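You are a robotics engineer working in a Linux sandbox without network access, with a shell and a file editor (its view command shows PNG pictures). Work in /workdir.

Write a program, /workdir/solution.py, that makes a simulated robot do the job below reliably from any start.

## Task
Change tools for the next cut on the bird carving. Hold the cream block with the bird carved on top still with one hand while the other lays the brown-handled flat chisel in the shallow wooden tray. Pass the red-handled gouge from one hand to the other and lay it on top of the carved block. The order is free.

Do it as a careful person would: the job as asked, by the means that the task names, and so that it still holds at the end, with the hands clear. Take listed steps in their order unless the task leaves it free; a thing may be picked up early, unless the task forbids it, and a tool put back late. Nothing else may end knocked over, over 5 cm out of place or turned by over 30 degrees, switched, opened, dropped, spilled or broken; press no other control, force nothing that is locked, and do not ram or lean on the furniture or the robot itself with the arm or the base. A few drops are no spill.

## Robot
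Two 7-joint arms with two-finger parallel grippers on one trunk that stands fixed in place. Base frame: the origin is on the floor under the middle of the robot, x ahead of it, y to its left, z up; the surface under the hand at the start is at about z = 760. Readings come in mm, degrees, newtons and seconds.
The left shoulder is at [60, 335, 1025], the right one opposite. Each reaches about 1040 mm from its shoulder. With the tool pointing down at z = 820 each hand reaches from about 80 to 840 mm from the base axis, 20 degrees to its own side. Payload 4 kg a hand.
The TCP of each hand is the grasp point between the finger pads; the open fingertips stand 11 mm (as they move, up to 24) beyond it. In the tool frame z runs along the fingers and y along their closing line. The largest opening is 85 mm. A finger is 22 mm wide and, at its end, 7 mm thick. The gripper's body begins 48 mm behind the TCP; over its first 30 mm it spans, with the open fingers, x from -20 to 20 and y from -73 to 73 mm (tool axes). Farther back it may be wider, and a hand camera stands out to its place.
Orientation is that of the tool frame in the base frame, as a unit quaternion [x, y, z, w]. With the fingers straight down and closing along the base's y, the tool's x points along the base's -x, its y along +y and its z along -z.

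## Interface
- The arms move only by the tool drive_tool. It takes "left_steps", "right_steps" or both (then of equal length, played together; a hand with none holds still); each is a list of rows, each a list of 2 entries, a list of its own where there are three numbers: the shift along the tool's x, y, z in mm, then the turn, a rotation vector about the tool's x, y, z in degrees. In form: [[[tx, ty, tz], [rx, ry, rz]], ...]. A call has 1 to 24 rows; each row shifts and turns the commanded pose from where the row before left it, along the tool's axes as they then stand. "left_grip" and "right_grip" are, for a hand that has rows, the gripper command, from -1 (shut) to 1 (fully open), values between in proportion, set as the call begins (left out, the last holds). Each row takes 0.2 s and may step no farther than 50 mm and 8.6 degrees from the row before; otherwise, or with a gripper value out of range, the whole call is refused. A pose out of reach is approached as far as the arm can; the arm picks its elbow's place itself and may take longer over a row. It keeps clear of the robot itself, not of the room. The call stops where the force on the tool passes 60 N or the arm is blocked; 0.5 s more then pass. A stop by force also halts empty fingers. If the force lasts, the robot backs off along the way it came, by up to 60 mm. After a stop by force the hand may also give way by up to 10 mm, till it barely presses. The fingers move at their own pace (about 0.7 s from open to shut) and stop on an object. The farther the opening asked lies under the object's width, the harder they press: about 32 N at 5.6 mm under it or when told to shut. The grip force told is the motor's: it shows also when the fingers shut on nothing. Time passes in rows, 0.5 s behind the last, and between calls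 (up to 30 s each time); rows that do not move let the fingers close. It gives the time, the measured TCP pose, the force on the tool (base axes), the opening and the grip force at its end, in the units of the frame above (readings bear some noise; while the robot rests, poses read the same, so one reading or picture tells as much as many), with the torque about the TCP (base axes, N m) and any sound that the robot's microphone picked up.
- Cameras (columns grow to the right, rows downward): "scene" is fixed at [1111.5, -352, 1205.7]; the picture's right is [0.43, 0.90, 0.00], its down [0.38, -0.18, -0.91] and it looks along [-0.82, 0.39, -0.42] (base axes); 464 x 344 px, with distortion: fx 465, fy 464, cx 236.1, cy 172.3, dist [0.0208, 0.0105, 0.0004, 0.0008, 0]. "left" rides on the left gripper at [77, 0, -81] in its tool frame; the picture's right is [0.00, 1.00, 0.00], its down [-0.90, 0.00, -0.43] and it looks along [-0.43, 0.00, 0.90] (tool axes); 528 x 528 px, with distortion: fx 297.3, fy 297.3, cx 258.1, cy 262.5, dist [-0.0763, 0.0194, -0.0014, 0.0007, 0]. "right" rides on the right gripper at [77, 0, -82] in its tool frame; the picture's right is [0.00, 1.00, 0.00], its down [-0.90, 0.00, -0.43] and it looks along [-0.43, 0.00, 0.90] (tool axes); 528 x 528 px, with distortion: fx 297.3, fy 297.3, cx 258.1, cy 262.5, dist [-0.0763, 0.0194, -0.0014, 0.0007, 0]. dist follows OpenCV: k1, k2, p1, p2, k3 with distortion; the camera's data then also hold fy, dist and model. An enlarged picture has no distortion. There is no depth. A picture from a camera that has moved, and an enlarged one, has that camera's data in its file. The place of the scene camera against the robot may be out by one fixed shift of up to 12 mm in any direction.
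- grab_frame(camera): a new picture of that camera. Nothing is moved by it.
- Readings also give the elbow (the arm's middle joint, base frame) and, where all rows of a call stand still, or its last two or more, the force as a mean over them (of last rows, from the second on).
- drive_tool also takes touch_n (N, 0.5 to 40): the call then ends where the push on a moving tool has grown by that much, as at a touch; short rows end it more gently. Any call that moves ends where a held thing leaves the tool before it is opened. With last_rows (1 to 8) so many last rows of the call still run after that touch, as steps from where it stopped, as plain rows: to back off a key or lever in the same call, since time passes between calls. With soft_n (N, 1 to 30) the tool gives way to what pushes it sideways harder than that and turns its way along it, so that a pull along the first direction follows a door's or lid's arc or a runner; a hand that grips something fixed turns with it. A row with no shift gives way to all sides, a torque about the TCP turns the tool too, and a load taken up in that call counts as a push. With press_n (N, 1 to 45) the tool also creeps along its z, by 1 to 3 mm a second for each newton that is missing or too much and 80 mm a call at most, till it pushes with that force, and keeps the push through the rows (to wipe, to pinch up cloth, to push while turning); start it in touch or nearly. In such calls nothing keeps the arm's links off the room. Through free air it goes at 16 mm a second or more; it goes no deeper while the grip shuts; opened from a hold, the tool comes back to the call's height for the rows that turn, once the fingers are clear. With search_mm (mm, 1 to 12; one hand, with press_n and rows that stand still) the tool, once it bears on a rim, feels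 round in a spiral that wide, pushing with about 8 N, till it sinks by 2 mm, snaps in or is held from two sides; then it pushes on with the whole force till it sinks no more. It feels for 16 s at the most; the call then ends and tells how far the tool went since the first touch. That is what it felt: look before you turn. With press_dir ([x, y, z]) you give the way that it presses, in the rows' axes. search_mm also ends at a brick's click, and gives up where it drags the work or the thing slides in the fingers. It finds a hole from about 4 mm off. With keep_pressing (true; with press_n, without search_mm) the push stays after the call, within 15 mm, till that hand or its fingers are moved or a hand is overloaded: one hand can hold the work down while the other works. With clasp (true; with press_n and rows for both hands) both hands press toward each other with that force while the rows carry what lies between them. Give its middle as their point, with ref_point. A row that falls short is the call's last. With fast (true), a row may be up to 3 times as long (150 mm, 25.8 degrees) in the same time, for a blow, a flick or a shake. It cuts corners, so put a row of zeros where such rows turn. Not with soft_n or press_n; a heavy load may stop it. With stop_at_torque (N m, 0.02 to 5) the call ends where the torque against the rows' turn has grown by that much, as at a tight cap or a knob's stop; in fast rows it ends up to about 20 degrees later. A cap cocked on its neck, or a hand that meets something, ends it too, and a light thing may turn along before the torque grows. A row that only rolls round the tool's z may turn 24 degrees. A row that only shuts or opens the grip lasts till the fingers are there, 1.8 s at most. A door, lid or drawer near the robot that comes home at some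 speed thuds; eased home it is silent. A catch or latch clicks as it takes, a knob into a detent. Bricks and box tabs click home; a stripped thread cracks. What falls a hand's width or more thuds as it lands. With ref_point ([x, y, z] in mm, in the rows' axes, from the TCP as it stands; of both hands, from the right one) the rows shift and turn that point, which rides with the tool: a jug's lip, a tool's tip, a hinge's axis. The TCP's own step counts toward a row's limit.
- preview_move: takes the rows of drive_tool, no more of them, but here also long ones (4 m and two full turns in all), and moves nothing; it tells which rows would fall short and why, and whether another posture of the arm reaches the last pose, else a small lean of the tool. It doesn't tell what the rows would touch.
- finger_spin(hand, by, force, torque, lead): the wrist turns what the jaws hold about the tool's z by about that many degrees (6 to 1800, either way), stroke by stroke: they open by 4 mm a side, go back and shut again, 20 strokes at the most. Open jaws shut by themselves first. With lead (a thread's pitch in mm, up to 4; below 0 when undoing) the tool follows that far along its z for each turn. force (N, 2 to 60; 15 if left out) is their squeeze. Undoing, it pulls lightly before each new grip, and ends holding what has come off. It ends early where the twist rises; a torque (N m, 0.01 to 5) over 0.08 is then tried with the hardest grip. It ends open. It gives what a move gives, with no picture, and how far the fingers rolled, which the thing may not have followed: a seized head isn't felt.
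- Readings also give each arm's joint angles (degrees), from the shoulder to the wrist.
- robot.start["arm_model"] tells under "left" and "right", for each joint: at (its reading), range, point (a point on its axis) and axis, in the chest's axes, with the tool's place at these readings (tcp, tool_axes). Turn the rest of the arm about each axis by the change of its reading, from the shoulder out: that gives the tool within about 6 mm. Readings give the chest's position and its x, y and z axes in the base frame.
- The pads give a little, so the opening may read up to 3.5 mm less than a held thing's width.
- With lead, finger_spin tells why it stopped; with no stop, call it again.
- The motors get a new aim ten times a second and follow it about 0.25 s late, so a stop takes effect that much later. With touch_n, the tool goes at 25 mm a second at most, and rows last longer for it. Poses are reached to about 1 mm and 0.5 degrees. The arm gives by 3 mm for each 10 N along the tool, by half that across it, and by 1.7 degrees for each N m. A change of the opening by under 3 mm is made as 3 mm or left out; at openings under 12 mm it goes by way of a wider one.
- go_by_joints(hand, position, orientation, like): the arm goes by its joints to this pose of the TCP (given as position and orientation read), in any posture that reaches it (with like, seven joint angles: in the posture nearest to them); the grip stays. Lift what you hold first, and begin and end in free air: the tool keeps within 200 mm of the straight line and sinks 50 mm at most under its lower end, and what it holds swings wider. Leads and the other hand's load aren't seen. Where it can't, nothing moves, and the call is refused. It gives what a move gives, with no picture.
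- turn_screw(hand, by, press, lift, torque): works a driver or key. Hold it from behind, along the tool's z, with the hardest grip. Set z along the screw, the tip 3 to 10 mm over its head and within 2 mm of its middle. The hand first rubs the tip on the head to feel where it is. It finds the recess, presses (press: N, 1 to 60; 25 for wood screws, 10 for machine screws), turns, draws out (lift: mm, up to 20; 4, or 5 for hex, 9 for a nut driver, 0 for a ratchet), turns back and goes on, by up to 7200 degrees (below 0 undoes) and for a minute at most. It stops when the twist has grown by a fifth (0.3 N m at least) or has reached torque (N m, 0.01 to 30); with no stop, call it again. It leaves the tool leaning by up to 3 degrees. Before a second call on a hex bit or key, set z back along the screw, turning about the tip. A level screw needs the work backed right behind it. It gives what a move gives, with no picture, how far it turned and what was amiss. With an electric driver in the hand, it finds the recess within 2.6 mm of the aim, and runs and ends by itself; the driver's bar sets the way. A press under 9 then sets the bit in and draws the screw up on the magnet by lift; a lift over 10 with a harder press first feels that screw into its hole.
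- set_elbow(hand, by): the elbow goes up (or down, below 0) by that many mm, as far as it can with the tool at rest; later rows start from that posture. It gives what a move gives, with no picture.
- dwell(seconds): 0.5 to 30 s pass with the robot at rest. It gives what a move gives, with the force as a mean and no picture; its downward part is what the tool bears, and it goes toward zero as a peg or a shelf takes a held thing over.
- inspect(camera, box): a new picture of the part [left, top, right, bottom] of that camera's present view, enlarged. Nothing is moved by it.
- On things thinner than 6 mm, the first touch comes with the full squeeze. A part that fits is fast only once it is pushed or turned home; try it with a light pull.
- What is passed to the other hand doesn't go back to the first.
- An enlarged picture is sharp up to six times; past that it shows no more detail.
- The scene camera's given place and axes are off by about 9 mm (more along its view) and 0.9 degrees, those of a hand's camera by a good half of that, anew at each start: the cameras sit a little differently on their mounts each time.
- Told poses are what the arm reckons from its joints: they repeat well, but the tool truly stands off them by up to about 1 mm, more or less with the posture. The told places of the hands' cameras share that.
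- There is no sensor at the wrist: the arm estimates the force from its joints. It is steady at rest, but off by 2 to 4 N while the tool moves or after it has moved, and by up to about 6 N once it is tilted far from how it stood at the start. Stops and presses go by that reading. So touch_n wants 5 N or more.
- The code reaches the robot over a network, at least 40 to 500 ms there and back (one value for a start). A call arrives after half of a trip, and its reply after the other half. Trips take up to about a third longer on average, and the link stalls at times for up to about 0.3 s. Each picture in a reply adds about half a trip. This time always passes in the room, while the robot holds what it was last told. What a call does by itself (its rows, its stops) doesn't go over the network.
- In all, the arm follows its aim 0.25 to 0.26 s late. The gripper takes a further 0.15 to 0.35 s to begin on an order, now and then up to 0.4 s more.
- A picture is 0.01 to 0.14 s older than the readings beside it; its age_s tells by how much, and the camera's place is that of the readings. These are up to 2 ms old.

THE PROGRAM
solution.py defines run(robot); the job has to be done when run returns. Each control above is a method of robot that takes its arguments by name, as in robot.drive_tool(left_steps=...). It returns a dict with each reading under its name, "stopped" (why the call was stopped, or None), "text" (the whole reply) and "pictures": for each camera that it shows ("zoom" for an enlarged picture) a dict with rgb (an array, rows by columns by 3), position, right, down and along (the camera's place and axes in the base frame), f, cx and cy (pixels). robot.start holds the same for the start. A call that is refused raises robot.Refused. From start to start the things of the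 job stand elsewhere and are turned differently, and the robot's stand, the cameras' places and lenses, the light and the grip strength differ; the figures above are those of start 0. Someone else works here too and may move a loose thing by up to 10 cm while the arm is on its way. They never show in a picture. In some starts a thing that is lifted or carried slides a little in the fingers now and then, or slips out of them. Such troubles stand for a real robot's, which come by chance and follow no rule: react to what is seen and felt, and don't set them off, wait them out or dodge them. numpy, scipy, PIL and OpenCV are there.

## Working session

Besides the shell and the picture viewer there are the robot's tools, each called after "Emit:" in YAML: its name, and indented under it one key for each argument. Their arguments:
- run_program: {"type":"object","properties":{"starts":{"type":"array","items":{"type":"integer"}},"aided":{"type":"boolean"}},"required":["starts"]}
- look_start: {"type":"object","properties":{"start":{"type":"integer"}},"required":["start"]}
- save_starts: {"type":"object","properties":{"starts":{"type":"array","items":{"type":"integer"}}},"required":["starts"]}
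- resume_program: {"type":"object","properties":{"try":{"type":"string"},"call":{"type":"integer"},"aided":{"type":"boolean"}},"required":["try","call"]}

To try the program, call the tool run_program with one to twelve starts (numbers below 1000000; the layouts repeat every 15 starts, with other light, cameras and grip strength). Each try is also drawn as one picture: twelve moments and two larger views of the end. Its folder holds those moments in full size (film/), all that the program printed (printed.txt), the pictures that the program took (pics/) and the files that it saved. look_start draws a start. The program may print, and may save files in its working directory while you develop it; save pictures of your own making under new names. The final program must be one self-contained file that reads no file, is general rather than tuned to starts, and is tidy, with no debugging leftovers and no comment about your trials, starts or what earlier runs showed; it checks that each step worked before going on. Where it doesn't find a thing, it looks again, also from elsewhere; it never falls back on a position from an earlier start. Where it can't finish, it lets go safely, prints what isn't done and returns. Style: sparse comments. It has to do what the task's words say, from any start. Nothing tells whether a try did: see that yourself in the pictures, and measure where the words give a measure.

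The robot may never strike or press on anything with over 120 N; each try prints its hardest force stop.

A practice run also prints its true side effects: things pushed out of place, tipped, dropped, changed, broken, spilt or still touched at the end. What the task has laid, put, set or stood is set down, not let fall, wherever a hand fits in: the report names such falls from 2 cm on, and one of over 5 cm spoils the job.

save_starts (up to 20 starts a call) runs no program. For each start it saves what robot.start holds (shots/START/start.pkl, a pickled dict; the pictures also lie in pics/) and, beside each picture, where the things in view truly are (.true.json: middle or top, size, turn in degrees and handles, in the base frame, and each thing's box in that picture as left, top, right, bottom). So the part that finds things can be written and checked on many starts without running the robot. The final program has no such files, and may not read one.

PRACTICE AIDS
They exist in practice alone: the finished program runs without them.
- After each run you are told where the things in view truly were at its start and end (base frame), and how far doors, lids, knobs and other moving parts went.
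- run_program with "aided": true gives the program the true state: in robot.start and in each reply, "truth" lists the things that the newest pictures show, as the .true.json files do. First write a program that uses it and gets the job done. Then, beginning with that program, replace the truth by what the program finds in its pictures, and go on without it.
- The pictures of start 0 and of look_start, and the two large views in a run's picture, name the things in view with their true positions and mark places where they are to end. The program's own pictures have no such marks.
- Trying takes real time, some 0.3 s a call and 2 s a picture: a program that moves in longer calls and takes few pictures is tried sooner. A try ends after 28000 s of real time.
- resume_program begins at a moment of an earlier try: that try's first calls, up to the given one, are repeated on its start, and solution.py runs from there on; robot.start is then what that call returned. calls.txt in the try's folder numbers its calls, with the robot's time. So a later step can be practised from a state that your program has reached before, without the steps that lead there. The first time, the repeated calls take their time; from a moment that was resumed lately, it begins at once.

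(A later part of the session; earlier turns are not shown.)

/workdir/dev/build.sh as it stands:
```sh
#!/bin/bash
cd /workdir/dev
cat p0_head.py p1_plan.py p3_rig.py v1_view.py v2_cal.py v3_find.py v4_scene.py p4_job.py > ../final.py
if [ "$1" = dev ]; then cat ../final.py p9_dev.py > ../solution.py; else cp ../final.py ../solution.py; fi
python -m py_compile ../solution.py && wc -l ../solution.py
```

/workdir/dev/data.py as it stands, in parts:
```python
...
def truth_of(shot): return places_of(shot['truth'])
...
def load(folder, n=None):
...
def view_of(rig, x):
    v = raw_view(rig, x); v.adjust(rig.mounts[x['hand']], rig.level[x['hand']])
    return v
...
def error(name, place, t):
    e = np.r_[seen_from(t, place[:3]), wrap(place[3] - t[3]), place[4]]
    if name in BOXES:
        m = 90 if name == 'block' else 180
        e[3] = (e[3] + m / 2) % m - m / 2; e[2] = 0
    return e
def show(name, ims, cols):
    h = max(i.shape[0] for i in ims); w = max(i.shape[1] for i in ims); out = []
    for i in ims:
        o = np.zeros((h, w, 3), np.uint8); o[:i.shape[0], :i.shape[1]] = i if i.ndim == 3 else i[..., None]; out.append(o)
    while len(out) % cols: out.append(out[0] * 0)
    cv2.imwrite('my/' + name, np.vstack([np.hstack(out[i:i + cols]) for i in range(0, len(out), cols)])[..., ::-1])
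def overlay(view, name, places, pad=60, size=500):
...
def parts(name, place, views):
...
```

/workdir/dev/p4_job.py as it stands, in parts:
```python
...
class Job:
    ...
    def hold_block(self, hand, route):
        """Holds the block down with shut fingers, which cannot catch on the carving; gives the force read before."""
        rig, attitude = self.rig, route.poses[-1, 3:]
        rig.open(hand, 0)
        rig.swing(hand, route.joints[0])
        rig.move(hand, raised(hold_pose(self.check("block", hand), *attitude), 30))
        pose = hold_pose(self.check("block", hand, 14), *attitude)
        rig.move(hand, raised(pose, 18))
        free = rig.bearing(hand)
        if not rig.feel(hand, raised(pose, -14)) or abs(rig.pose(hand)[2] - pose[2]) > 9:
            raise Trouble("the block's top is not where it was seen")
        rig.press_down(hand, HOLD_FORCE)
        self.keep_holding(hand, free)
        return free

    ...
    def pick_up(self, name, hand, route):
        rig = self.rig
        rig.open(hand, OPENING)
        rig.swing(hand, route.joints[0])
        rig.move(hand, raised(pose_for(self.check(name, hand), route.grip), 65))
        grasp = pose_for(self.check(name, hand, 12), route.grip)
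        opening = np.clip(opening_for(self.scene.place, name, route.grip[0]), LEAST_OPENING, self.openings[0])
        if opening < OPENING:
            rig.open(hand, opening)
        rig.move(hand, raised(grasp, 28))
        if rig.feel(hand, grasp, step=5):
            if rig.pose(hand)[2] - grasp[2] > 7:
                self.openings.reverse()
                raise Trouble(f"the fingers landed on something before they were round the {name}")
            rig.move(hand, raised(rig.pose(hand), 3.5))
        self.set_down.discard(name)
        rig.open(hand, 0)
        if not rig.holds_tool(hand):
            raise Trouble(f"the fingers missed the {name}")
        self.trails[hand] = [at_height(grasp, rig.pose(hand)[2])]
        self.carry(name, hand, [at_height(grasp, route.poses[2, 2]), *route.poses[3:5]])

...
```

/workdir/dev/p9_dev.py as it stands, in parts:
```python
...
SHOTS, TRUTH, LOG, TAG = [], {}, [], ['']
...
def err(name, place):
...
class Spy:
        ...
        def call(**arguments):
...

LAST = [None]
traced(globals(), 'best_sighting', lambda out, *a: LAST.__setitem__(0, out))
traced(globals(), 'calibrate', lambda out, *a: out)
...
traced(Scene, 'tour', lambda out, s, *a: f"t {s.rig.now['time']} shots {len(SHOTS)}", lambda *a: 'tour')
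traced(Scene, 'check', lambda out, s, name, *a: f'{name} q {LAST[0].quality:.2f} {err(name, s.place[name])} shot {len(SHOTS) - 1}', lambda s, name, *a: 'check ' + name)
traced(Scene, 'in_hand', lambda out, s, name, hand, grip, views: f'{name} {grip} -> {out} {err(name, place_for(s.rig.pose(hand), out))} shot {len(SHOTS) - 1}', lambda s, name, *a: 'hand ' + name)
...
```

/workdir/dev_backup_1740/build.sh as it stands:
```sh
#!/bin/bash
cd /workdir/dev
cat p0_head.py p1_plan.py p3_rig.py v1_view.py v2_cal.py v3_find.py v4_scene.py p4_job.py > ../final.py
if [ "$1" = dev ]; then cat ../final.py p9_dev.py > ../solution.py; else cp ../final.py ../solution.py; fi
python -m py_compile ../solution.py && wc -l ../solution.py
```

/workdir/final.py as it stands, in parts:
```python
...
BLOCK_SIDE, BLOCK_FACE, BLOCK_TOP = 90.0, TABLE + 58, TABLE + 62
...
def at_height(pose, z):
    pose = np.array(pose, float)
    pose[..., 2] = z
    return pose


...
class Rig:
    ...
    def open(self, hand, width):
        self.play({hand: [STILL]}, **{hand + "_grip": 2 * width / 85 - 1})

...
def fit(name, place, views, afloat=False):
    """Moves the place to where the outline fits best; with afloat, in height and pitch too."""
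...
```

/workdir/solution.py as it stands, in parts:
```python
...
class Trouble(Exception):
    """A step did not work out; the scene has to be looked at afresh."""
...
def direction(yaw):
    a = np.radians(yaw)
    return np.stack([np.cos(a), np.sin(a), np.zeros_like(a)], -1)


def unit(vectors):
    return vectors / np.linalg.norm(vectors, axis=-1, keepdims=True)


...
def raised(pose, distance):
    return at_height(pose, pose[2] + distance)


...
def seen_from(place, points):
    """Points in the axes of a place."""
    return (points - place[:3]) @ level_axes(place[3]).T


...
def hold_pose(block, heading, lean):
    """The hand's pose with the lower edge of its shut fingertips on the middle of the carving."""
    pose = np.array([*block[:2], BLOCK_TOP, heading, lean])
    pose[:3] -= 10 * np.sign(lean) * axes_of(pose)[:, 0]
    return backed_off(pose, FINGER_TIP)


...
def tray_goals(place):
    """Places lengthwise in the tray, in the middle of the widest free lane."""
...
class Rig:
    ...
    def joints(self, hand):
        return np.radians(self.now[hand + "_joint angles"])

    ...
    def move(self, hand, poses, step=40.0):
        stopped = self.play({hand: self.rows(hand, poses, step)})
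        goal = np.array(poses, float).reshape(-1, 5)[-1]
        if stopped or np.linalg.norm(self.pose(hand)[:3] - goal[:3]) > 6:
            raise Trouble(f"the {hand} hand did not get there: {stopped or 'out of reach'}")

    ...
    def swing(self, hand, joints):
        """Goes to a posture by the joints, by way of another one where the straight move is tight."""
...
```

```bash
cd /workdir && for s in 18 23 27 35; do echo == $s; grep -E "^(check|plan_ch|keep|feel|recover|tour|search chisel)|stop" runs/012_start$s/log.txt | cut -c1-150 | head -$([ $s = 35 ] && echo 40 || echo 16); done; cat > dev/t28.py <<'EOF'
exec(open('/workdir/dev/data.py').read())
ims = []
for r in sorted(glob.glob(sys.argv[1])):
    rig, shots = load(r); T = {}
    for n, x in enumerate(shots):
        T.update(truth_of(x))
        if n and x['tag'] == 'check block' or (n + 1 < len(shots) and False):
            v = view_of(rig, x); t = at_height(T['block'], BLOCK_FACE); f = fit('block', t, [v])
            print(r, n, error('block', f, t), parts('block', f, [v]))
            ims.append(overlay(v, 'block', [f], size=330))
show('a.png', ims, 4)
EOF
python dev/t28.py 'runs/012_*'
```

```text
== 18
tour t 31.6 shots 12 (1.5s)
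search chisel q 0.81 [557.5  70.2 770.5 335.    0. ] err [-1.  -1.3 -0.5  0.   0. ] (16.6s)
plan_chisel holder left hold [594.8 210.3 847.1 280.  -38. ] 0.88 grip [-12. 180.   0.  15.] 0.88 late False lift 830 (3.3s)
check TROUBLE the block is not seen where it was
recover t 73.4 (0.0s)
tour t 91.9 shots 25 (0.4s)
search chisel q 0.80 [557.5  70.2 770.5 335.   -1. ] err [-1.  -1.3 -0.5  0.  -1. ] (0.4s)
plan_chisel holder left hold [594.8 210.3 847.1 280.  -38. ] 0.88 grip [-12. 180.   0.  15.] 0.88 late False lift 830 (3.2s)
check block q 0.00 [596.9 203.  818.   85.8   0. ] err [ 1.  -0.   0.  -1.2  0. ] shot 25 (0.3s)
check block q 0.80 [597.  203.5 818.   85.8   0. ] err [ 0.5 -0.   0.  -1.2  0. ] shot 26 (0.0s)
   stop in row 7 (left hand): touch t 105.8
feel left touched True at [596.3 210.7 847.2 -80.  -37.8] aim [595.8 210.3 833.1 280.  -38. ] width 0.0 (0.0s)
keep_holding 12.6 N (0.0s)
check chisel q 0.78 [558.4  70.9 770.5 335.4   0. ] err [-0.5 -0.3 -0.5  0.4  0. ] shot 27 (0.0s)
check chisel q 0.73 [558.   71.1 770.5 335.4   0. ] err [-1.  -0.3 -0.5  0.4  0. ] shot 28 (0.0s)
feel right touched False at [546.2  76.5 785.9 155.4   0. ] aim [547.1  76.1 785.5 515.4   0. ] width 47.9 (0.0s)
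== 23
tour t 26.4 shots 12 (1.6s)
search chisel q 0.76 [609.4  21.4 770.5 335.4   0. ] err [ 0.2  0.5 -0.5  0.4  0. ] (16.8s)
plan_chisel holder right hold [ 740.6 -196.3  847.6   40.   -12. ] 1.02 grip [-12.   0.   0.  15.] 0.96 late False lift 830 (1.9s)
check block q 0.89 [ 737.4 -199.3  818.     8.     0. ] err [-0.5 -1.4  0.   0.   0. ] shot 12 (0.0s)
check block q 0.86 [ 736.9 -199.4  818.     8.8    0. ] err [-0.5 -0.9  0.   0.8  0. ] shot 13 (0.0s)
   stop in row 7 (right hand): touch t 71.8
feel right touched True at [ 739.4 -196.3  847.8   40.   -12. ] aim [ 740.6 -196.3  833.6   40.   -12. ] width 0.0 (0.0s)
keep_holding 12.7 N (0.0s)
check chisel q 0.65 [608.4  21.9 770.5 334.2   0. ] err [-0.9  0.5 -0.5 -0.8  0. ] shot 14 (1.6s)
check chisel q 0.63 [608.4  21.9 770.5 335.8   0. ] err [-0.9  0.5 -0.5  0.8  0. ] shot 15 (1.6s)
feel left touched False at [597.4  26.4 784.7 -24.3   0.3] aim [597.5  26.8 785.5 335.8   0. ] width 48.4 (0.0s)
check tray q 0.85 [ 402.2 -140.4  782.     9.6    0. ] err [-0.3 -0.5  0.  -0.4  0. ] shot 16 (0.0s)
keep_holding 13.7 N (0.0s)
   stop in row 12 (left hand): touch t 106.2
feel left touched True at [ 393.5 -158.9  790.5    9.5   -0.1] aim [ 393.3 -159.4  780.5    9.6    0. ] width 21.1 (0.0s)
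tour t 155.5 shots 29 (0.4s)
== 27
tour t 41.3 shots 12 (1.6s)
search chisel q 0.64 [607.5 -28.3 771.5 333.8   0. ] err [-1.7  0.   0.5 -1.2  0. ] (16.3s)
tour t 90.7 shots 24 (0.4s)
search chisel q 0.72 [607.1 -29.2 773.5 335.   -2. ] err [-1.7 -1.   2.5  0.  -2. ] (21.6s)
plan_chisel holder right hold [ 652.7 -205.6  848.    60.   -25. ] 0.97 grip [-12.    0.  -12.   16.9] 0.81 late False lift 832 (1.8s)
check block q 0.85 [ 653.1 -204.2  818.    18.     0. ] err [ 0.6 -1.1  0.   0.   0. ] shot 24 (0.0s)
check block q 0.85 [ 653.3 -204.6  818.    18.     0. ] err [ 0.6 -0.6  0.   0.   0. ] shot 25 (0.0s)
   stop in row 7 (right hand): touch t 134.8
feel right touched True at [ 653.1 -205.5  848.    60.1  -24.7] aim [ 652.7 -205.6  834.    60.   -25. ] width 0.0 (0.0s)
keep_holding 13.1 N (0.0s)
check chisel q 0.66 [606.9 -30.8 770.5 335.    0. ] err [-1.2 -2.5 -0.5  0.   0. ] shot 26 (0.0s)
check chisel q 0.68 [607.6 -30.5 770.5 335.    0. ] err [-0.7 -2.  -0.5  0.   0. ] shot 27 (0.0s)
feel left touched False at [593.8 -24.5 787.3 -25.  -12. ] aim [593.5 -24.  787.1 335.  -12. ] width 48.4 (0.0s)
check tray q 0.74 [ 394.5 -280.4  782.    13.4    0. ] err [-2.8 -0.8  0.   0.4  0. ] shot 28 (0.0s)
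keep_holding 12.4 N (0.0s)
   stop in row 11 (left hand): touch t 166.2
== 35
tour t 27.4 shots 12 (1.4s)
search chisel q 0.76 [559.5  21.3 771.5 334.2  -1. ] err [ 0.3  0.5  0.5 -0.8 -1. ] (16.7s)
plan_chisel holder left hold [621.2 161.3 847.1 260.  -38. ] 0.88 grip [-12.  180.   24.   18.6] 0.62 late False lift 832 (2.3s)
check block q 0.00 [621.1 153.9 818.   83.8   0. ] err [-0.  -1.1  0.  -2.2  0. ] shot 12 (0.3s)
check block q 0.82 [619.1 154.6 818.   86.2   0. ] err [0.6 0.9 0.  0.2 0. ] shot 13 (0.0s)
   stop in row 7 (left hand): touch t 68.8
feel left touched True at [ 620.9  161.8  847.3 -100.1  -38.1] aim [620.3 161.4 833.1 260.  -38. ] width 0.0 (0.0s)
keep_holding 13.9 N (0.0s)
check chisel q 0.74 [560.8  20.7 770.5 335.4   0. ] err [ 1.8  0.5 -0.5  0.4  0. ] shot 14 (0.0s)
check chisel q 0.55 [560.8  20.7 770.5 335.4   0. ] err [ 1.8  0.5 -0.5  0.4  0. ] shot 15 (1.6s)
feel right touched False at [542.2  28.5 786.7 155.4  23.8] aim [543.1  28.8 787.5 515.4  24. ] width 48.0 (0.0s)
check tray q 0.84 [ 331.2 -308.6  782.    12.     0. ] err [0.3 0.3 0.  0.  0. ] shot 16 (0.0s)
keep_holding 14.7 N (0.0s)
   stop in row 11 (right hand): touch t 98.5
feel right touched True at [ 345.4 -287.5  791.8   11.7   24.1] aim [ 346.7 -287.6  782.5  372.    24. ] width 21.1 (0.0s)
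tour t 138.1 shots 29 (0.4s)
search chisel q 0.78 [ 328.2 -292.   775.5  191.6    0. ] err [-1.1  0.3 -0.5 -0.4  0. ] (0.4s)
check gouge q 0.78 [444.6 192.6 770.5 148.4   0. ] err [ 0.6 -0.2 -0.5  0.4  0. ] shot 29 (0.0s)
check gouge q 0.70 [444.6 192.6 770.5 148.4   0. ] err [ 0.6 -0.2 -0.5  0.4  0. ] shot 30 (0.0s)
feel left touched False at [432.5 199.6 787.4 148.8  18. ] aim [432.2 200.1 787.4 148.4  18. ] width 48.0 (0.0s)
recover t 163.7 (0.0s)
tour t 183.8 shots 43 (0.4s)
search chisel q 0.79 [ 328.1 -291.5  775.5  191.6    0. ] err [-1.1 -0.2 -0.5 -0.4  0. ] (0.4s)
check gouge q 0.77 [474.1 259.3 770.5 140.4   0. ] err [ 0.9  0.4 -0.5  0.4  0. ] shot 43 (0.0s)
check gouge q 0.71 [474.4 259.7 770.5 140.4   0. ] err [ 0.9 -0.1 -0.5  0.4  0. ] shot 44 (0.0s)
feel left touched False at [463.4 269.3 786.8 140.6  18.2] aim [463.2 268.9 787.4 140.4  18. ] width 48.3 (0.0s)
feel right touched False at [461.7 -52.3 829.7 -59.9  24.2] aim [461.5 -52.8 829.3 300.1  24.1] width 48.3 (0.0s)
check block q 0.78 [620.6 155.1 818.   87.4   0. ] err [ 1.1 -0.6  0.   1.4  0. ] shot 47 (0.0s)
   stop in row 12 (right hand): touch t 256.1
feel right touched True at [616.8  94.1 847.4 -93.9  23.9] aim [616.2  93.9 836.8 -94.1  24. ] width 21.1 (0.0s)
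tour t 296.4 shots 60 (0.4s)
search chisel q 0.78 [ 328.1 -291.5  775.5  191.6    0. ] err [-1.1 -0.2 -0.5 -0.4  0. ] (0.4s)
runs/012_start18 26 [ 0.5 -0.   0.  -1.2  0. ] edges [0.96, 0.91, 0.0, 0.95] sight [1.0, 0.25, 0.0, 0.25] clearness 0.80 looks 1.00
runs/012_start18 27 [ 0.5 -1.   0.  -0.8  0. ] edges [0.97, 0.82, 0.0, 0.78] sight [1.0, 0.5, 0.0, 1.0] clearness 0.81 looks 1.00
runs/012_start23 13 [-0.5 -1.   0.   0.8  0. ] edges [0.98, 0.0, 0.98, 0.97] sight [1.0, 0.0, 0.25, 1.0] clearness 0.86 looks 1.00
runs/012_start23 14 [0. 0. 0. 0. 0.] edges [0.0, 0.0, 0.0, 0.0] sight [0.0, 0.0, 0.0, 0.0] clearness 0.00 looks 0.60
runs/012_start27 25 [ 0.5 -0.5  0.   0.   0. ] edges [0.0, 0.0, 0.99, 0.98] sight [0.0, 0.0, 1.0, 1.0] clearness 0.85 looks 1.00
runs/012_start27 26 [ 1.6  0.6  0.  -0.4  0. ] edges [0.93, 0.0, 0.99, 0.95] sight [0.5, 0.0, 0.5, 1.0] clearness 0.83 looks 1.00
runs/012_start35 13 [ 0.5  0.5  0.  -0.4  0. ] edges [0.0, 0.96, 0.98, 0.97] sight [0.0, 0.5, 1.0, 0.25] clearness 0.82 looks 1.00
runs/012_start35 14 [-0.5 -1.   0.  -0.8  0. ] edges [0.0, 0.76, 0.93, 0.8] sight [0.0, 1.0, 1.0, 0.25] clearness 0.51 looks 1.00
```

```bash
cd /workdir && python - <<'EOF'
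def sub(p, old, new):
    s = open(p).read(); assert s.count(old) == 1, (p, old, s.count(old)); open(p, 'w').write(s.replace(old, new))
p = 'dev/p4_job.py'
sub(p, '''        rig.open(hand, 0)
        rig.swing(hand, route.joints[0])
        rig.move(hand, raised(hold_pose(''', '''        rig.open(hand, 60)
        rig.swing(hand, route.joints[0])
        rig.move(hand, raised(hold_pose(''')
sub(p, '''        rig.move(hand, raised(pose, 18))
''', '''        rig.open(hand, 0)
        rig.move(hand, raised(pose, 18))
''')
sub(p, '''            raise Trouble(f"the fingers missed''', '''            rig.open(hand, opening)
            raise Trouble(f"the fingers missed''')
sub('dev/p9_dev.py', "f'{name} q {LAST[0].quality:.2f} {err(name, s.place[name])} shot {len(SHOTS) - 1}'", "f'{name} q {max(q.quality for q in LAST[-2:] if q.place is not None and np.allclose(q.place[:2], s.place[name][:2])):.2f} {err(name, s.place[name])} shot {len(SHOTS) - 1}'")
sub('dev/p9_dev.py', "LAST = [None]", "LAST = []")
sub('dev/p9_dev.py', "LAST.__setitem__(0, out)", "LAST.append(out)")
EOF
cat > dev/p8_scn.py <<'EOF'


BLOCKS = {0: (655, -143), 1: (659, -128), 2: (816, -87), 3: (597, 204), 4: (713, -145), 5: (620, 154), 6: (549, -243), 7: (740, -157),
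          8: (736, -199), 9: (768, -53), 10: (641, -226), 11: (753, -178), 12: (654, -205), 13: (743, -242), 14: (592, -193)}
DONE = []
plain_lay, plain_plan = Job.lay, plan_chisel


def layout_of(place):
    return min(BLOCKS, key=lambda k: np.linalg.norm(place['block'][:2] - BLOCKS[k]))


def forced_lay(self, name, hand, pose):
    P, rig = self.scene.place, self.rig
    k, pose = layout_of(P), np.array(pose)
    tray, block = P['tray'], P['block']
    drop = None
    if not DONE and name == 'chisel':
        goal = tray_goals(P)[0]
        side = np.sign(seen_from(tray, goal[:3])[1]); across = side * direction(tray[3] + 90)
        outward = direction(tray[3]) * np.sign(direction(tray[3])[0])
        if k in (0, 11): drop = raised(pose, 40) + np.r_[85 * outward, 0, 0]
        if k in (1, 3): drop = raised(pose, 20) + np.r_[(86.5 - abs(seen_from(tray, goal[:3])[1])) * across, 0, 0]
        if k == 2: drop = raised(pose, 40) + np.r_[-45 * across, 25, 0]
        if k == 6: drop = raised(pose, 35) + np.r_[P['gouge'][:2] - goal[:2], 0, 0, 0]
        if k == 9: drop = raised(pose, 40) + np.r_[(70 - abs(seen_from(tray, goal[:3])[1])) * across, 30, 0]
    if not DONE and name == 'gouge':
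        toward = unit(np.r_[[450, 0] - block[:2], 0])
        if k in (10, 5):
            pose[3] -= (pose[3] - block[3] + 45) % 90 - 45
            across = direction(pose[3] + 90); across *= np.sign(across @ toward)
            drop = raised(pose, 5) + np.r_[57 * across, 0, 0]
        if k in (8, 12):
            along = direction(pose[3]); along *= np.sign(along @ toward)
            drop = raised(pose, 20) + np.r_[72 * along, 0, 0]
        if k == 14: drop = pose + np.r_[tray[:2] + 70 * unit(block[:2] - tray[:2]) - block[:2], 0, 0, 0]
    if drop is None:
        return plain_lay(self, name, hand, pose)
    DONE.append(1)
    rig.move(hand, [at_height(drop, rig.pose(hand)[2]), drop], 20)
    rig.open(hand, 34)
    rig.call('dwell', seconds=1.5)
    raise Trouble('forced drop')


def plan_chisel(arms, place, grips):
    out = plain_plan(arms, place, grips)
    if out and layout_of(place) == 7:
        return (*out[:3], True)
    return out


Job.lay = forced_lay
EOF
dev/build.sh dev && cat dev/p8_scn.py >> solution.py && python -m py_compile solution.py
```

```text
1404 ../solution.py
```

Emit:
run_program:
  starts: [30,31,32,36,37,38,40,44]
  aided: true

```text
start 30: the program ran to its end; ended at 410 s after 203 calls; force stops 0; side effects: none; picture: runs/013_start30/film.png
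truly, at the start (base frame, mm): carved bird block middle [655.0, -143.0, 791.0], turned -179.0 degrees; flat chisel middle [659.0, 71.0, 771.0], turned -25.0 degrees; tool tray top [479.0, -210.0, 765.0], turned 9.0 degrees; narrow gouge middle [450.0, 86.0, 771.0], turned -88.0 degrees; wide gouge middle [486.0, -255.0, 776.0], turned 11.0 degrees; tool tray middle [479.0, -210.0, 771.0], turned 9.0 degrees; sanding block middle [665.0, 385.0, 775.0], turned -10.0 degrees; rubber carving mat middle [680.0, -285.0, 761.0], turned -87.0 degrees; wood chip middle [740.0, 70.0, 761.0], turned -90.0 degrees; wood chip middle [730.0, 26.0, 761.0], turned -91.0 degrees; wood chip middle [747.0, 43.0, 761.0], turned -90.0 degrees; art brush middle [625.0, -500.0, 765.0], turned -87.0 degrees; amplifier power switch middle [779.0, -439.0, 823.0], turned to -22.0 degrees (shut -22.0, open 22.0)
truly, at the end (base frame, mm): carved bird block middle [662.0, -137.0, 791.0], turned -165.0 degrees; flat chisel middle [474.0, -194.0, 776.0], turned 9.0 degrees; tool tray top [479.0, -210.0, 765.0], turned 9.0 degrees; narrow gouge middle [661.0, -135.0, 832.0], turned -30.0 degrees; wide gouge middle [486.0, -255.0, 776.0], turned 11.0 degrees; tool tray middle [479.0, -210.0, 771.0], turned 9.0 degrees; sanding block middle [665.0, 385.0, 775.0], turned -10.0 degrees; art brush middle [625.0, -500.0, 765.0], turned -87.0 degrees; rubber carving mat middle [680.0, -285.0, 761.0], turned -87.0 degrees; amplifier power switch middle [779.0, -439.0, 823.0], turned to -22.0 degrees (shut -22.0, open 22.0); source knob middle [782.0, -489.0, 822.0], turned to 0.0 degrees (shut 0.0, open 70.0)
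truly, parts that move: amplifier power switch turns from -22 (shut) to 22 (open) degrees: -22 at the start, -22 to -22 on the way, -22 at the end; control key slides from 0 (shut) to 3 (open) mm: -0 at the start, -0 to -0 on the way, -0 at the end; function key slides from 0 (shut) to 3 (open) mm: -0 at the start, -0 to -0 on the way, -0 at the end; alt key slides from 0 (shut) to 3 (open) mm: -0 at the start, -0 to -0 on the way, -0 at the end; source knob turns from 0 (shut) to 70 (open) degrees: 0 at the start, 0 to 0 on the way, 0 at the end; shift key slides from 0 (shut) to 3 (open) mm: -0 at the start, -0 to -0 on the way, -0 at the end; volume knob turns from 0 (shut) to 270 (open) degrees: 0 at the start, 0 to 0 on the way, 0 at the end; desktop key slides from 0 (shut) to 3 (open) mm: -0 at the start, -0 to -0 on the way, -0 at the end
With the chisel: the left hand did not get there: out of reach.
With the gouge: the left hand did not get there: stopped in row 6 (left hand): the held thing left the tool; the commanded pose is now the measured one.

start 31: the program ran to its end; ended at 1039 s after 478 calls; force stops 0; side effects: none; picture: runs/013_start31/film.png
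truly, at the start (base frame, mm): carved bird block middle [659.0, -128.0, 791.0], turned -124.0 degrees; flat chisel middle [559.0, 71.0, 771.0], turned -25.0 degrees; tool tray top [327.0, -93.0, 765.0], turned 74.0 degrees; narrow gouge middle [349.0, 336.0, 771.0], turned 43.0 degrees; wide gouge middle [370.0, -105.0, 776.0], turned 76.0 degrees; tool tray middle [327.0, -93.0, 771.0], turned 74.0 degrees; sanding block middle [565.0, 385.0, 775.0], turned -10.0 degrees; rubber carving mat middle [580.0, -285.0, 761.0], turned -87.0 degrees; control key middle [765.0, 362.0, 776.0], slid to -0.0 (shut 0.0, open 3.0); function key middle [777.0, 342.0, 776.0], slid to -0.0 (shut 0.0, open 3.0); alt key middle [790.0, 322.0, 776.0], slid to -0.0 (shut 0.0, open 3.0); shift key middle [786.0, 364.0, 778.0], slid to -0.0 (shut 0.0, open 3.0); letter z key middle [802.0, 338.0, 778.0], slid to -0.0 (shut 0.0, open 3.0); letter x key middle [813.0, 322.0, 778.0], slid to -0.0 (shut 0.0, open 3.0); caps lock key middle [799.0, 378.0, 779.0], slid to -0.0 (shut 0.0, open 3.0)
truly, at the end (base frame, mm): carved bird block middle [659.0, -128.0, 791.0], turned -124.0 degrees; tool tray top [324.0, -94.0, 765.0], turned 73.0 degrees; narrow gouge middle [659.0, -129.0, 832.0], turned 11.0 degrees; sanding block middle [565.0, 385.0, 775.0], turned -10.0 degrees; art brush middle [525.0, -500.0, 765.0], turned -87.0 degrees; rubber carving mat middle [580.0, -285.0, 761.0], turned -87.0 degrees; amplifier power switch middle [679.0, -439.0, 823.0], turned to -22.0 degrees (shut -22.0, open 22.0); source knob middle [682.0, -489.0, 822.0], turned to 0.0 degrees (shut 0.0, open 70.0); volume knob middle [685.0, -545.0, 822.0], turned to 0.0 degrees (shut 0.0, open 270.0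); wide gouge middle [366.0, -109.0, 776.0], turned 75.0 degrees; amplifier middle [700.0, -500.0, 787.0], turned -90.0 degrees; tool tray middle [324.0, -94.0, 771.0], turned 73.0 degrees; speaker plug middle [727.0, -553.0, 826.0], turned -90.0 degrees; eraser middle [730.0, -330.0, 766.0], turned -70.0 degrees; control key middle [765.0, 362.0, 776.0], slid to -0.0 (shut 0.0, open 3.0); function key middle [777.0, 342.0, 776.0], slid to -0.0 (shut 0.0, open 3.0)
truly, parts that move: control key slides from 0 (shut) to 3 (open) mm: -0 at the start, -0 to -0 on the way, -0 at the end; function key slides from 0 (shut) to 3 (open) mm: -0 at the start, -0 to -0 on the way, -0 at the end; alt key slides from 0 (shut) to 3 (open) mm: -0 at the start, -0 to -0 on the way, -0 at the end; shift key slides from 0 (shut) to 3 (open) mm: -0 at the start, -0 to -0 on the way, -0 at the end; letter z key slides from 0 (shut) to 3 (open) mm: -0 at the start, -0 to -0 on the way, -0 at the end; letter x key slides from 0 (shut) to 3 (open) mm: -0 at the start, -0 to -0 on the way, -0 at the end; caps lock key slides from 0 (shut) to 3 (open) mm: -0 at the start, -0 to -0 on the way, -0 at the end; amplifier power switch turns from -22 (shut) to 22 (open) degrees: -22 at the start, -22 to -22 on the way, -22 at the end
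With the chisel: forced drop.
With the chisel: the fingers had no room beside the chisel.
With the chisel: the fingers had no room beside the chisel.
With the chisel: the fingers missed the chisel.
With the chisel: the fingers had no room beside the chisel.
With the chisel: the fingers had no room beside the chisel.
With the chisel: not found: chisel.
With the chisel: not found: chisel.
With the chisel: not found: chisel.
With the chisel: not found: chisel.
With the chisel: not found: chisel.
With the gouge: the left hand did not get there: stopped in row 3 (left hand): the held thing left the tool; the commanded pose is now the measured one.
Not done: the chisel has not been laid in the tray.

start 32: the program ran to its end; ended at 515 s after 225 calls; force stops 0; side effects: none; picture: runs/013_start32/film.png
truly, at the start (base frame, mm): carved bird block middle [816.0, -87.0, 791.0], turned 152.0 degrees; flat chisel middle [659.0, 21.0, 771.0], turned -25.0 degrees; tool tray top [486.0, -200.0, 765.0], turned -104.0 degrees; narrow gouge middle [458.0, 124.0, 771.0], turned 134.0 degrees; wide gouge middle [442.0, -189.0, 776.0], turned -102.0 degrees; tool tray middle [486.0, -200.0, 771.0], turned -104.0 degrees; sanding block middle [665.0, 335.0, 775.0], turned -10.0 degrees; rubber carving mat middle [680.0, -335.0, 761.0], turned -87.0 degrees; control key middle [865.0, 312.0, 776.0], slid to -0.0 (shut 0.0, open 3.0); function key middle [877.0, 292.0, 776.0], slid to -0.0 (shut 0.0, open 3.0)
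truly, at the end (base frame, mm): carved bird block middle [818.0, -87.0, 791.0], turned 152.0 degrees; flat chisel middle [505.0, -204.0, 776.0], turned -104.0 degrees; tool tray top [486.0, -200.0, 765.0], turned -104.0 degrees; narrow gouge middle [817.0, -88.0, 832.0], turned 17.0 degrees; wide gouge middle [439.0, -188.0, 776.0], turned -114.0 degrees; tool tray middle [486.0, -200.0, 771.0], turned -104.0 degrees; sanding block middle [665.0, 335.0, 775.0], turned -10.0 degrees; rubber carving mat middle [680.0, -335.0, 761.0], turned -87.0 degrees; art brush middle [625.0, -550.0, 765.0], turned -87.0 degrees; amplifier power switch middle [779.0, -489.0, 823.0], turned to -22.0 degrees (shut -22.0, open 22.0)
truly, parts that move: control key slides from 0 (shut) to 3 (open) mm: -0 at the start, -0 to -0 on the way, -0 at the end; function key slides from 0 (shut) to 3 (open) mm: -0 at the start, -0 to -0 on the way, -0 at the end; alt key slides from 0 (shut) to 3 (open) mm: -0 at the start, -0 to -0 on the way, -0 at the end; shift key slides from 0 (shut) to 3 (open) mm: -0 at the start, -0 to -0 on the way, -0 at the end; letter z key slides from 0 (shut) to 3 (open) mm: -0 at the start, -0 to -0 on the way, -0 at the end; letter x key slides from 0 (shut) to 3 (open) mm: -0 at the start, -0 to -0 on the way, -0 at the end; amplifier power switch turns from -22 (shut) to 22 (open) degrees: -22 at the start, -22 to -22 on the way, -22 at the end; space bar slides from 0 (shut) to 3 (open) mm: -0 at the start, -0 to -0 on the way, -0 at the end
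With the chisel: the chisel has been moved.
With the chisel: forced drop.

start 36: the program ran to its end; ended at 2550 s after 850 calls; force stops 0; side effects: none; picture: runs/013_start36/film.png
truly, at the start (base frame, mm): carved bird block middle [549.0, -243.0, 791.0], turned -63.0 degrees; flat chisel middle [559.0, -29.0, 771.0], turned -25.0 degrees; tool tray top [381.0, -150.0, 765.0], turned -100.0 degrees; narrow gouge middle [336.0, 202.0, 771.0], turned 30.0 degrees; rubber carving mat middle [580.0, -385.0, 761.0], turned -87.0 degrees; wood chip middle [640.0, -30.0, 761.0], turned -90.0 degrees; sanding block middle [565.0, 285.0, 775.0], turned -10.0 degrees; source knob middle [682.0, -589.0, 822.0], turned to 0.0 degrees (shut 0.0, open 70.0); tool tray middle [381.0, -150.0, 771.0], turned -100.0 degrees; wood chip middle [630.0, -74.0, 761.0], turned -91.0 degrees; art brush middle [525.0, -600.0, 765.0], turned -87.0 degrees; wide gouge middle [337.0, -142.0, 776.0], turned -98.0 degrees; eraser middle [730.0, -430.0, 766.0], turned -70.0 degrees; volume knob middle [685.0, -645.0, 822.0], turned to 0.0 degrees (shut 0.0, open 270.0); amplifier middle [700.0, -600.0, 787.0], turned -90.0 degrees; pencil middle [786.0, -320.0, 764.0], turned -87.0 degrees
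truly, at the end (base frame, mm): carved bird block middle [549.0, -243.0, 791.0], turned -63.0 degrees; flat chisel middle [349.0, 193.0, 789.0], turned -83.0 degrees; tool tray top [381.0, -150.0, 765.0], turned -100.0 degrees; narrow gouge middle [336.0, 202.0, 771.0], turned 30.0 degrees; sanding block middle [565.0, 285.0, 775.0], turned -10.0 degrees; rubber carving mat middle [580.0, -385.0, 761.0], turned -87.0 degrees; tool tray middle [381.0, -150.0, 771.0], turned -100.0 degrees; wide gouge middle [337.0, -142.0, 776.0], turned -98.0 degrees; amplifier power switch middle [679.0, -539.0, 823.0], turned to -22.0 degrees (shut -22.0, open 22.0); art brush middle [525.0, -600.0, 765.0], turned -87.0 degrees; source knob middle [682.0, -589.0, 822.0], turned to 0.0 degrees (shut 0.0, open 70.0); eraser middle [730.0, -430.0, 766.0], turned -70.0 degrees; plain basswood block middle [760.0, 475.0, 791.0], turned -82.0 degrees; leather strop middle [590.0, 644.0, 767.0], turned 6.0 degrees; amplifier middle [700.0, -600.0, 787.0], turned -90.0 degrees; control key middle [765.0, 262.0, 776.0], slid to -0.0 (shut 0.0, open 3.0)
truly, parts that move: source knob turns from 0 (shut) to 70 (open) degrees: 0 at the start, 0 to 0 on the way, 0 at the end; volume knob turns from 0 (shut) to 270 (open) degrees: 0 at the start, 0 to 0 on the way, 0 at the end; control key slides from 0 (shut) to 3 (open) mm: -0 at the start, -0 to -0 on the way, -0 at the end; function key slides from 0 (shut) to 3 (open) mm: -0 at the start, -0 to -0 on the way, -0 at the end; alt key slides from 0 (shut) to 3 (open) mm: -0 at the start, -0 to -0 on the way, -0 at the end; shift key slides from 0 (shut) to 3 (open) mm: -0 at the start, -0 to -0 on the way, -0 at the end; letter z key slides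 from 0 (shut) to 3 (open) mm: -0 at the start, -0 to -0 on the way, -0 at the end; caps lock key slides from 0 (shut) to 3 (open) mm: -0 at the start, -0 to -0 on the way, -0 at the end
With the chisel: forced drop.
With the chisel: not found: chisel.
With the chisel: not found: chisel.
With the chisel: not found: chisel.
With the chisel: not found: chisel.
With the chisel: not found: chisel.
With the chisel: not found: chisel.
With the chisel: not found: chisel.
With the chisel: not found: chisel.
With the chisel: not found: chisel.
With the chisel: not found: chisel.
With the gouge: not found: gouge.
With the gouge: not found: gouge.
With the gouge: not found: gouge.
With the gouge: not found: gouge.
With the gouge: not found: gouge.
With the gouge: not found: gouge.
With the gouge: not found: gouge.
With the gouge: not found: gouge.
With the gouge: not found: gouge.
With the gouge: not found: gouge.
With the gouge: not found: gouge.
Not done: the chisel has not been laid in the tray.
Not done: the gouge has not been passed and laid on the block.

start 37: the program ran to its end; ended at 246 s after 117 calls; force stops 0; side effects: none; picture: runs/013_start37/film.png
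truly, at the start (base frame, mm): carved bird block middle [740.0, -157.0, 791.0], turned -129.0 degrees; flat chisel middle [609.0, 21.0, 771.0], turned -25.0 degrees; tool tray top [424.0, -311.0, 765.0], turned 158.0 degrees; narrow gouge middle [333.0, 117.0, 771.0], turned 113.0 degrees; wood chip middle [690.0, 20.0, 761.0], turned -90.0 degrees; wood chip middle [680.0, -24.0, 761.0], turned -91.0 degrees; wide gouge middle [441.0, -269.0, 776.0], turned 160.0 degrees; tool tray middle [424.0, -311.0, 771.0], turned 158.0 degrees; sanding block middle [615.0, 335.0, 775.0], turned -10.0 degrees; rubber carving mat middle [630.0, -335.0, 761.0], turned -87.0 degrees; control key middle [815.0, 312.0, 776.0], slid to -0.0 (shut 0.0, open 3.0); alt key middle [840.0, 272.0, 776.0], slid to -0.0 (shut 0.0, open 3.0); space bar middle [879.0, 211.0, 776.0], slid to -0.0 (shut 0.0, open 3.0); shift key middle [836.0, 314.0, 778.0], slid to -0.0 (shut 0.0, open 3.0); letter z key middle [852.0, 288.0, 778.0], slid to -0.0 (shut 0.0, open 3.0); letter x key middle [863.0, 272.0, 778.0], slid to -0.0 (shut 0.0, open 3.0)
truly, at the end (base frame, mm): carved bird block middle [740.0, -157.0, 791.0], turned -129.0 degrees; flat chisel middle [416.0, -327.0, 776.0], turned -23.0 degrees; tool tray top [424.0, -311.0, 765.0], turned 158.0 degrees; narrow gouge middle [739.0, -157.0, 832.0], turned 51.0 degrees; tool tray middle [424.0, -311.0, 771.0], turned 158.0 degrees; wide gouge middle [441.0, -269.0, 776.0], turned 160.0 degrees; sanding block middle [615.0, 335.0, 775.0], turned -10.0 degrees; rubber carving mat middle [630.0, -335.0, 761.0], turned -87.0 degrees; art brush middle [575.0, -550.0, 765.0], turned -87.0 degrees; amplifier power switch middle [729.0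, -489.0, 823.0], turned to -22.0 degrees (shut -22.0, open 22.0); source knob middle [732.0, -539.0, 822.0], turned to 0.0 degrees (shut 0.0, open 70.0); volume knob middle [735.0, -595.0, 822.0], turned to 0.0 degrees (shut 0.0, open 270.0)
truly, parts that move: control key slides from 0 (shut) to 3 (open) mm: -0 at the start, -0 to -0 on the way, -0 at the end; alt key slides from 0 (shut) to 3 (open) mm: -0 at the start, -0 to -0 on the way, -0 at the end; space bar slides from 0 (shut) to 3 (open) mm: -0 at the start, -0 to -0 on the way, -0 at the end; shift key slides from 0 (shut) to 3 (open) mm: -0 at the start, -0 to -0 on the way, -0 at the end; letter z key slides from 0 (shut) to 3 (open) mm: -0 at the start, -0 to -0 on the way, -0 at the end; letter x key slides from 0 (shut) to 3 (open) mm: -0 at the start, -0 to -0 on the way, -0 at the end; volume knob turns from 0 (shut) to 270 (open) degrees: 0 at the start, 0 to 0 on the way, 0 at the end; function key slides from 0 (shut) to 3 (open) mm: -0 at the start, -0 to -0 on the way, -0 at the end

start 38: the program ran to its end; ended at 1095 s after 498 calls; force stops 0; side effects: none; picture: runs/013_start38/film.png
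truly, at the start (base frame, mm): carved bird block middle [736.0, -199.0, 791.0], turned 98.0 degrees; flat chisel middle [609.0, 21.0, 771.0], turned -25.0 degrees; tool tray top [402.0, -141.0, 765.0], turned -170.0 degrees; narrow gouge middle [447.0, 80.0, 771.0], turned -179.0 degrees; tool tray middle [402.0, -141.0, 771.0], turned -170.0 degrees; wide gouge middle [394.0, -97.0, 776.0], turned -168.0 degrees; rubber carving mat middle [630.0, -335.0, 761.0], turned -87.0 degrees; sanding block middle [615.0, 335.0, 775.0], turned -10.0 degrees; wood chip middle [690.0, 20.0, 761.0], turned -90.0 degrees; eraser middle [780.0, -380.0, 766.0], turned -70.0 degrees; control key middle [815.0, 312.0, 776.0], slid to -0.0 (shut 0.0, open 3.0); art brush middle [575.0, -550.0, 765.0], turned -87.0 degrees; function key middle [827.0, 292.0, 776.0], slid to -0.0 (shut 0.0, open 3.0); alt key middle [840.0, 272.0, 776.0], slid to -0.0 (shut 0.0, open 3.0); shift key middle [836.0, 314.0, 778.0], slid to -0.0 (shut 0.0, open 3.0); letter z key middle [852.0, 288.0, 778.0], slid to -0.0 (shut 0.0, open 3.0)
truly, at the end (base frame, mm): carved bird block middle [736.0, -199.0, 791.0], turned 98.0 degrees; flat chisel middle [405.0, -158.0, 776.0], turned 10.0 degrees; tool tray top [402.0, -141.0, 765.0], turned -170.0 degrees; narrow gouge middle [828.0, -189.0, 800.0], turned 21.0 degrees; sanding block middle [615.0, 335.0, 775.0], turned -10.0 degrees; rubber carving mat middle [630.0, -335.0, 761.0], turned -87.0 degrees; tool tray middle [402.0, -141.0, 771.0], turned -170.0 degrees; art brush middle [575.0, -550.0, 765.0], turned -87.0 degrees; wide gouge middle [394.0, -97.0, 776.0], turned -168.0 degrees; amplifier power switch middle [729.0, -489.0, 823.0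], turned to -22.0 degrees (shut -22.0, open 22.0); source knob middle [732.0, -539.0, 822.0], turned to 0.0 degrees (shut 0.0, open 70.0); volume knob middle [735.0, -595.0, 822.0], turned to 0.0 degrees (shut 0.0, open 270.0)
truly, parts that move: control key slides from 0 (shut) to 3 (open) mm: -0 at the start, -0 to -0 on the way, -0 at the end; function key slides from 0 (shut) to 3 (open) mm: -0 at the start, -0 to -0 on the way, -0 at the end; alt key slides from 0 (shut) to 3 (open) mm: -0 at the start, -0 to -0 on the way, -0 at the end; shift key slides from 0 (shut) to 3 (open) mm: -0 at the start, -0 to -0 on the way, -0 at the end; letter z key slides from 0 (shut) to 3 (open) mm: -0 at the start, -0 to -0 on the way, -0 at the end; source knob turns from 0 (shut) to 70 (open) degrees: 0 at the start, 0 to 0 on the way, 0 at the end; volume knob turns from 0 (shut) to 270 (open) degrees: 0 at the start, 0 to 0 on the way, 0 at the end; letter x key slides from 0 (shut) to 3 (open) mm: -0 at the start, -0 to -0 on the way, -0 at the end
With the gouge: forced drop.
With the gouge: not found: gouge.
With the gouge: not found: gouge.
With the gouge: not found: gouge.
With the gouge: not found: gouge.
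With the gouge: not found: gouge.
With the gouge: not found: gouge.
With the gouge: not found: gouge.
With the gouge: not found: gouge.
With the gouge: not found: gouge.
Not done: the gouge has not been passed and laid on the block.

start 40: the program ran to its end; ended at 422 s after 203 calls; force stops 0; side effects: none; picture: runs/013_start40/film.png
truly, at the start (base frame, mm): carved bird block middle [641.0, -226.0, 791.0], turned -180.0 degrees; flat chisel middle [559.0, -29.0, 771.0], turned -25.0 degrees; tool tray top [317.0, -8.0, 765.0], turned -170.0 degrees; narrow gouge middle [289.0, 189.0, 771.0], turned -170.0 degrees; wide gouge middle [309.0, 36.0, 776.0], turned -168.0 degrees; tool tray middle [317.0, -8.0, 771.0], turned -170.0 degrees; sanding block middle [565.0, 285.0, 775.0], turned -10.0 degrees; rubber carving mat middle [580.0, -385.0, 761.0], turned -87.0 degrees
truly, at the end (base frame, mm): carved bird block middle [641.0, -226.0, 791.0], turned -179.0 degrees; flat chisel middle [319.0, -25.0, 776.0], turned 11.0 degrees; tool tray top [317.0, -8.0, 765.0], turned -170.0 degrees; narrow gouge middle [640.0, -225.0, 832.0], turned -45.0 degrees; sanding block middle [565.0, 285.0, 775.0], turned -10.0 degrees; rubber carving mat middle [580.0, -385.0, 761.0], turned -87.0 degrees; amplifier power switch middle [679.0, -539.0, 823.0], turned to -22.0 degrees (shut -22.0, open 22.0); art brush middle [525.0, -600.0, 765.0], turned -87.0 degrees; source knob middle [682.0, -589.0, 822.0], turned to 0.0 degrees (shut 0.0, open 70.0); eraser middle [730.0, -430.0, 766.0], turned -70.0 degrees; plain basswood block middle [760.0, 475.0, 791.0], turned -82.0 degrees; leather strop middle [590.0, 644.0, 767.0], turned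 6.0 degrees; amplifier middle [700.0, -600.0, 787.0], turned -90.0 degrees; control key middle [765.0, 262.0, 776.0], slid to -0.0 (shut 0.0, open 3.0)
truly, parts that move: amplifier power switch turns from -22 (shut) to 22 (open) degrees: -22 at the start, -22 to -22 on the way, -22 at the end; source knob turns from 0 (shut) to 70 (open) degrees: 0 at the start, 0 to 0 on the way, 0 at the end; volume knob turns from 0 (shut) to 270 (open) degrees: 0 at the start, 0 to 0 on the way, 0 at the end; control key slides from 0 (shut) to 3 (open) mm: -0 at the start, -0 to -0 on the way, -0 at the end; function key slides from 0 (shut) to 3 (open) mm: -0 at the start, -0 to -0 on the way, -0 at the end; alt key slides from 0 (shut) to 3 (open) mm: -0 at the start, -0 to -0 on the way, -0 at the end; shift key slides from 0 (shut) to 3 (open) mm: -0 at the start, -0 to -0 on the way, -0 at the end; letter z key slides from 0 (shut) to 3 (open) mm: -0 at the start, -0 to -0 on the way, -0 at the end
With the gouge: forced drop.

start 44: the program ran to its end; ended at 939 s after 401 calls; force stops 0; side effects: none; picture: runs/013_start44/film.png
truly, at the start (base frame, mm): carved bird block middle [592.0, -193.0, 791.0], turned 175.0 degrees; flat chisel middle [609.0, 21.0, 771.0], turned -25.0 degrees; tool tray top [354.0, -140.0, 765.0], turned 74.0 degrees; narrow gouge middle [329.0, 242.0, 771.0], turned 52.0 degrees; sanding block middle [615.0, 335.0, 775.0], turned -10.0 degrees; wide gouge middle [397.0, -153.0, 776.0], turned 76.0 degrees; tool tray middle [354.0, -140.0, 771.0], turned 74.0 degrees; control key middle [815.0, 312.0, 776.0], slid to -0.0 (shut 0.0, open 3.0); rubber carving mat middle [630.0, -335.0, 761.0], turned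 -87.0 degrees; function key middle [827.0, 292.0, 776.0], slid to -0.0 (shut 0.0, open 3.0); alt key middle [840.0, 272.0, 776.0], slid to -0.0 (shut 0.0, open 3.0); shift key middle [836.0, 314.0, 778.0], slid to -0.0 (shut 0.0, open 3.0); letter z key middle [852.0, 288.0, 778.0], slid to -0.0 (shut 0.0, open 3.0); letter x key middle [863.0, 272.0, 778.0], slid to -0.0 (shut 0.0, open 3.0); space bar middle [879.0, 211.0, 776.0], slid to -0.0 (shut 0.0, open 3.0)
truly, at the end (base frame, mm): carved bird block middle [596.0, -195.0, 791.0], turned 172.0 degrees; flat chisel middle [337.0, -134.0, 776.0], turned -106.0 degrees; tool tray top [354.0, -141.0, 765.0], turned 74.0 degrees; narrow gouge middle [597.0, -195.0, 832.0], turned 81.0 degrees; sanding block middle [615.0, 335.0, 775.0], turned -10.0 degrees; rubber carving mat middle [630.0, -335.0, 761.0], turned -87.0 degrees; wide gouge middle [404.0, -154.0, 776.0], turned 76.0 degrees; tool tray middle [354.0, -141.0, 771.0], turned 74.0 degrees; art brush middle [575.0, -550.0, 765.0], turned -87.0 degrees; amplifier power switch middle [729.0, -489.0, 823.0], turned to -22.0 degrees (shut -22.0, open 22.0); source knob middle [732.0, -539.0, 822.0], turned to 0.0 degrees (shut 0.0, open 70.0); volume knob middle [735.0, -595.0, 822.0], turned to 0.0 degrees (shut 0.0, open 270.0)
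truly, parts that move: control key slides from 0 (shut) to 3 (open) mm: -0 at the start, -0 to -0 on the way, -0 at the end; function key slides from 0 (shut) to 3 (open) mm: -0 at the start, -0 to -0 on the way, -0 at the end; alt key slides from 0 (shut) to 3 (open) mm: -0 at the start, -0 to -0 on the way, -0 at the end; shift key slides from 0 (shut) to 3 (open) mm: -0 at the start, -0 to -0 on the way, -0 at the end; letter z key slides from 0 (shut) to 3 (open) mm: -0 at the start, -0 to -0 on the way, -0 at the end; letter x key slides from 0 (shut) to 3 (open) mm: -0 at the start, -0 to -0 on the way, -0 at the end; space bar slides from 0 (shut) to 3 (open) mm: -0 at the start, -0 to -0 on the way, -0 at the end; volume knob turns from 0 (shut) to 270 (open) degrees: 0 at the start, 0 to 0 on the way, 0 at the end
With the chisel: the chisel has been moved.
With the chisel: the left hand did not get there: stopped in row 7 (left hand): the held thing left the tool; the commanded pose is now the measured one.
With the chisel: the left hand did not get there: stopped in row 3 (left hand): the held thing left the tool; the commanded pose is now the measured one.
With the chisel: the chisel slipped out.
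With the gouge: forced drop.
With the gouge: the gouge did not meet its support at the height that was seen.
With the gouge: the fingers landed on something before they were round the gouge.
```

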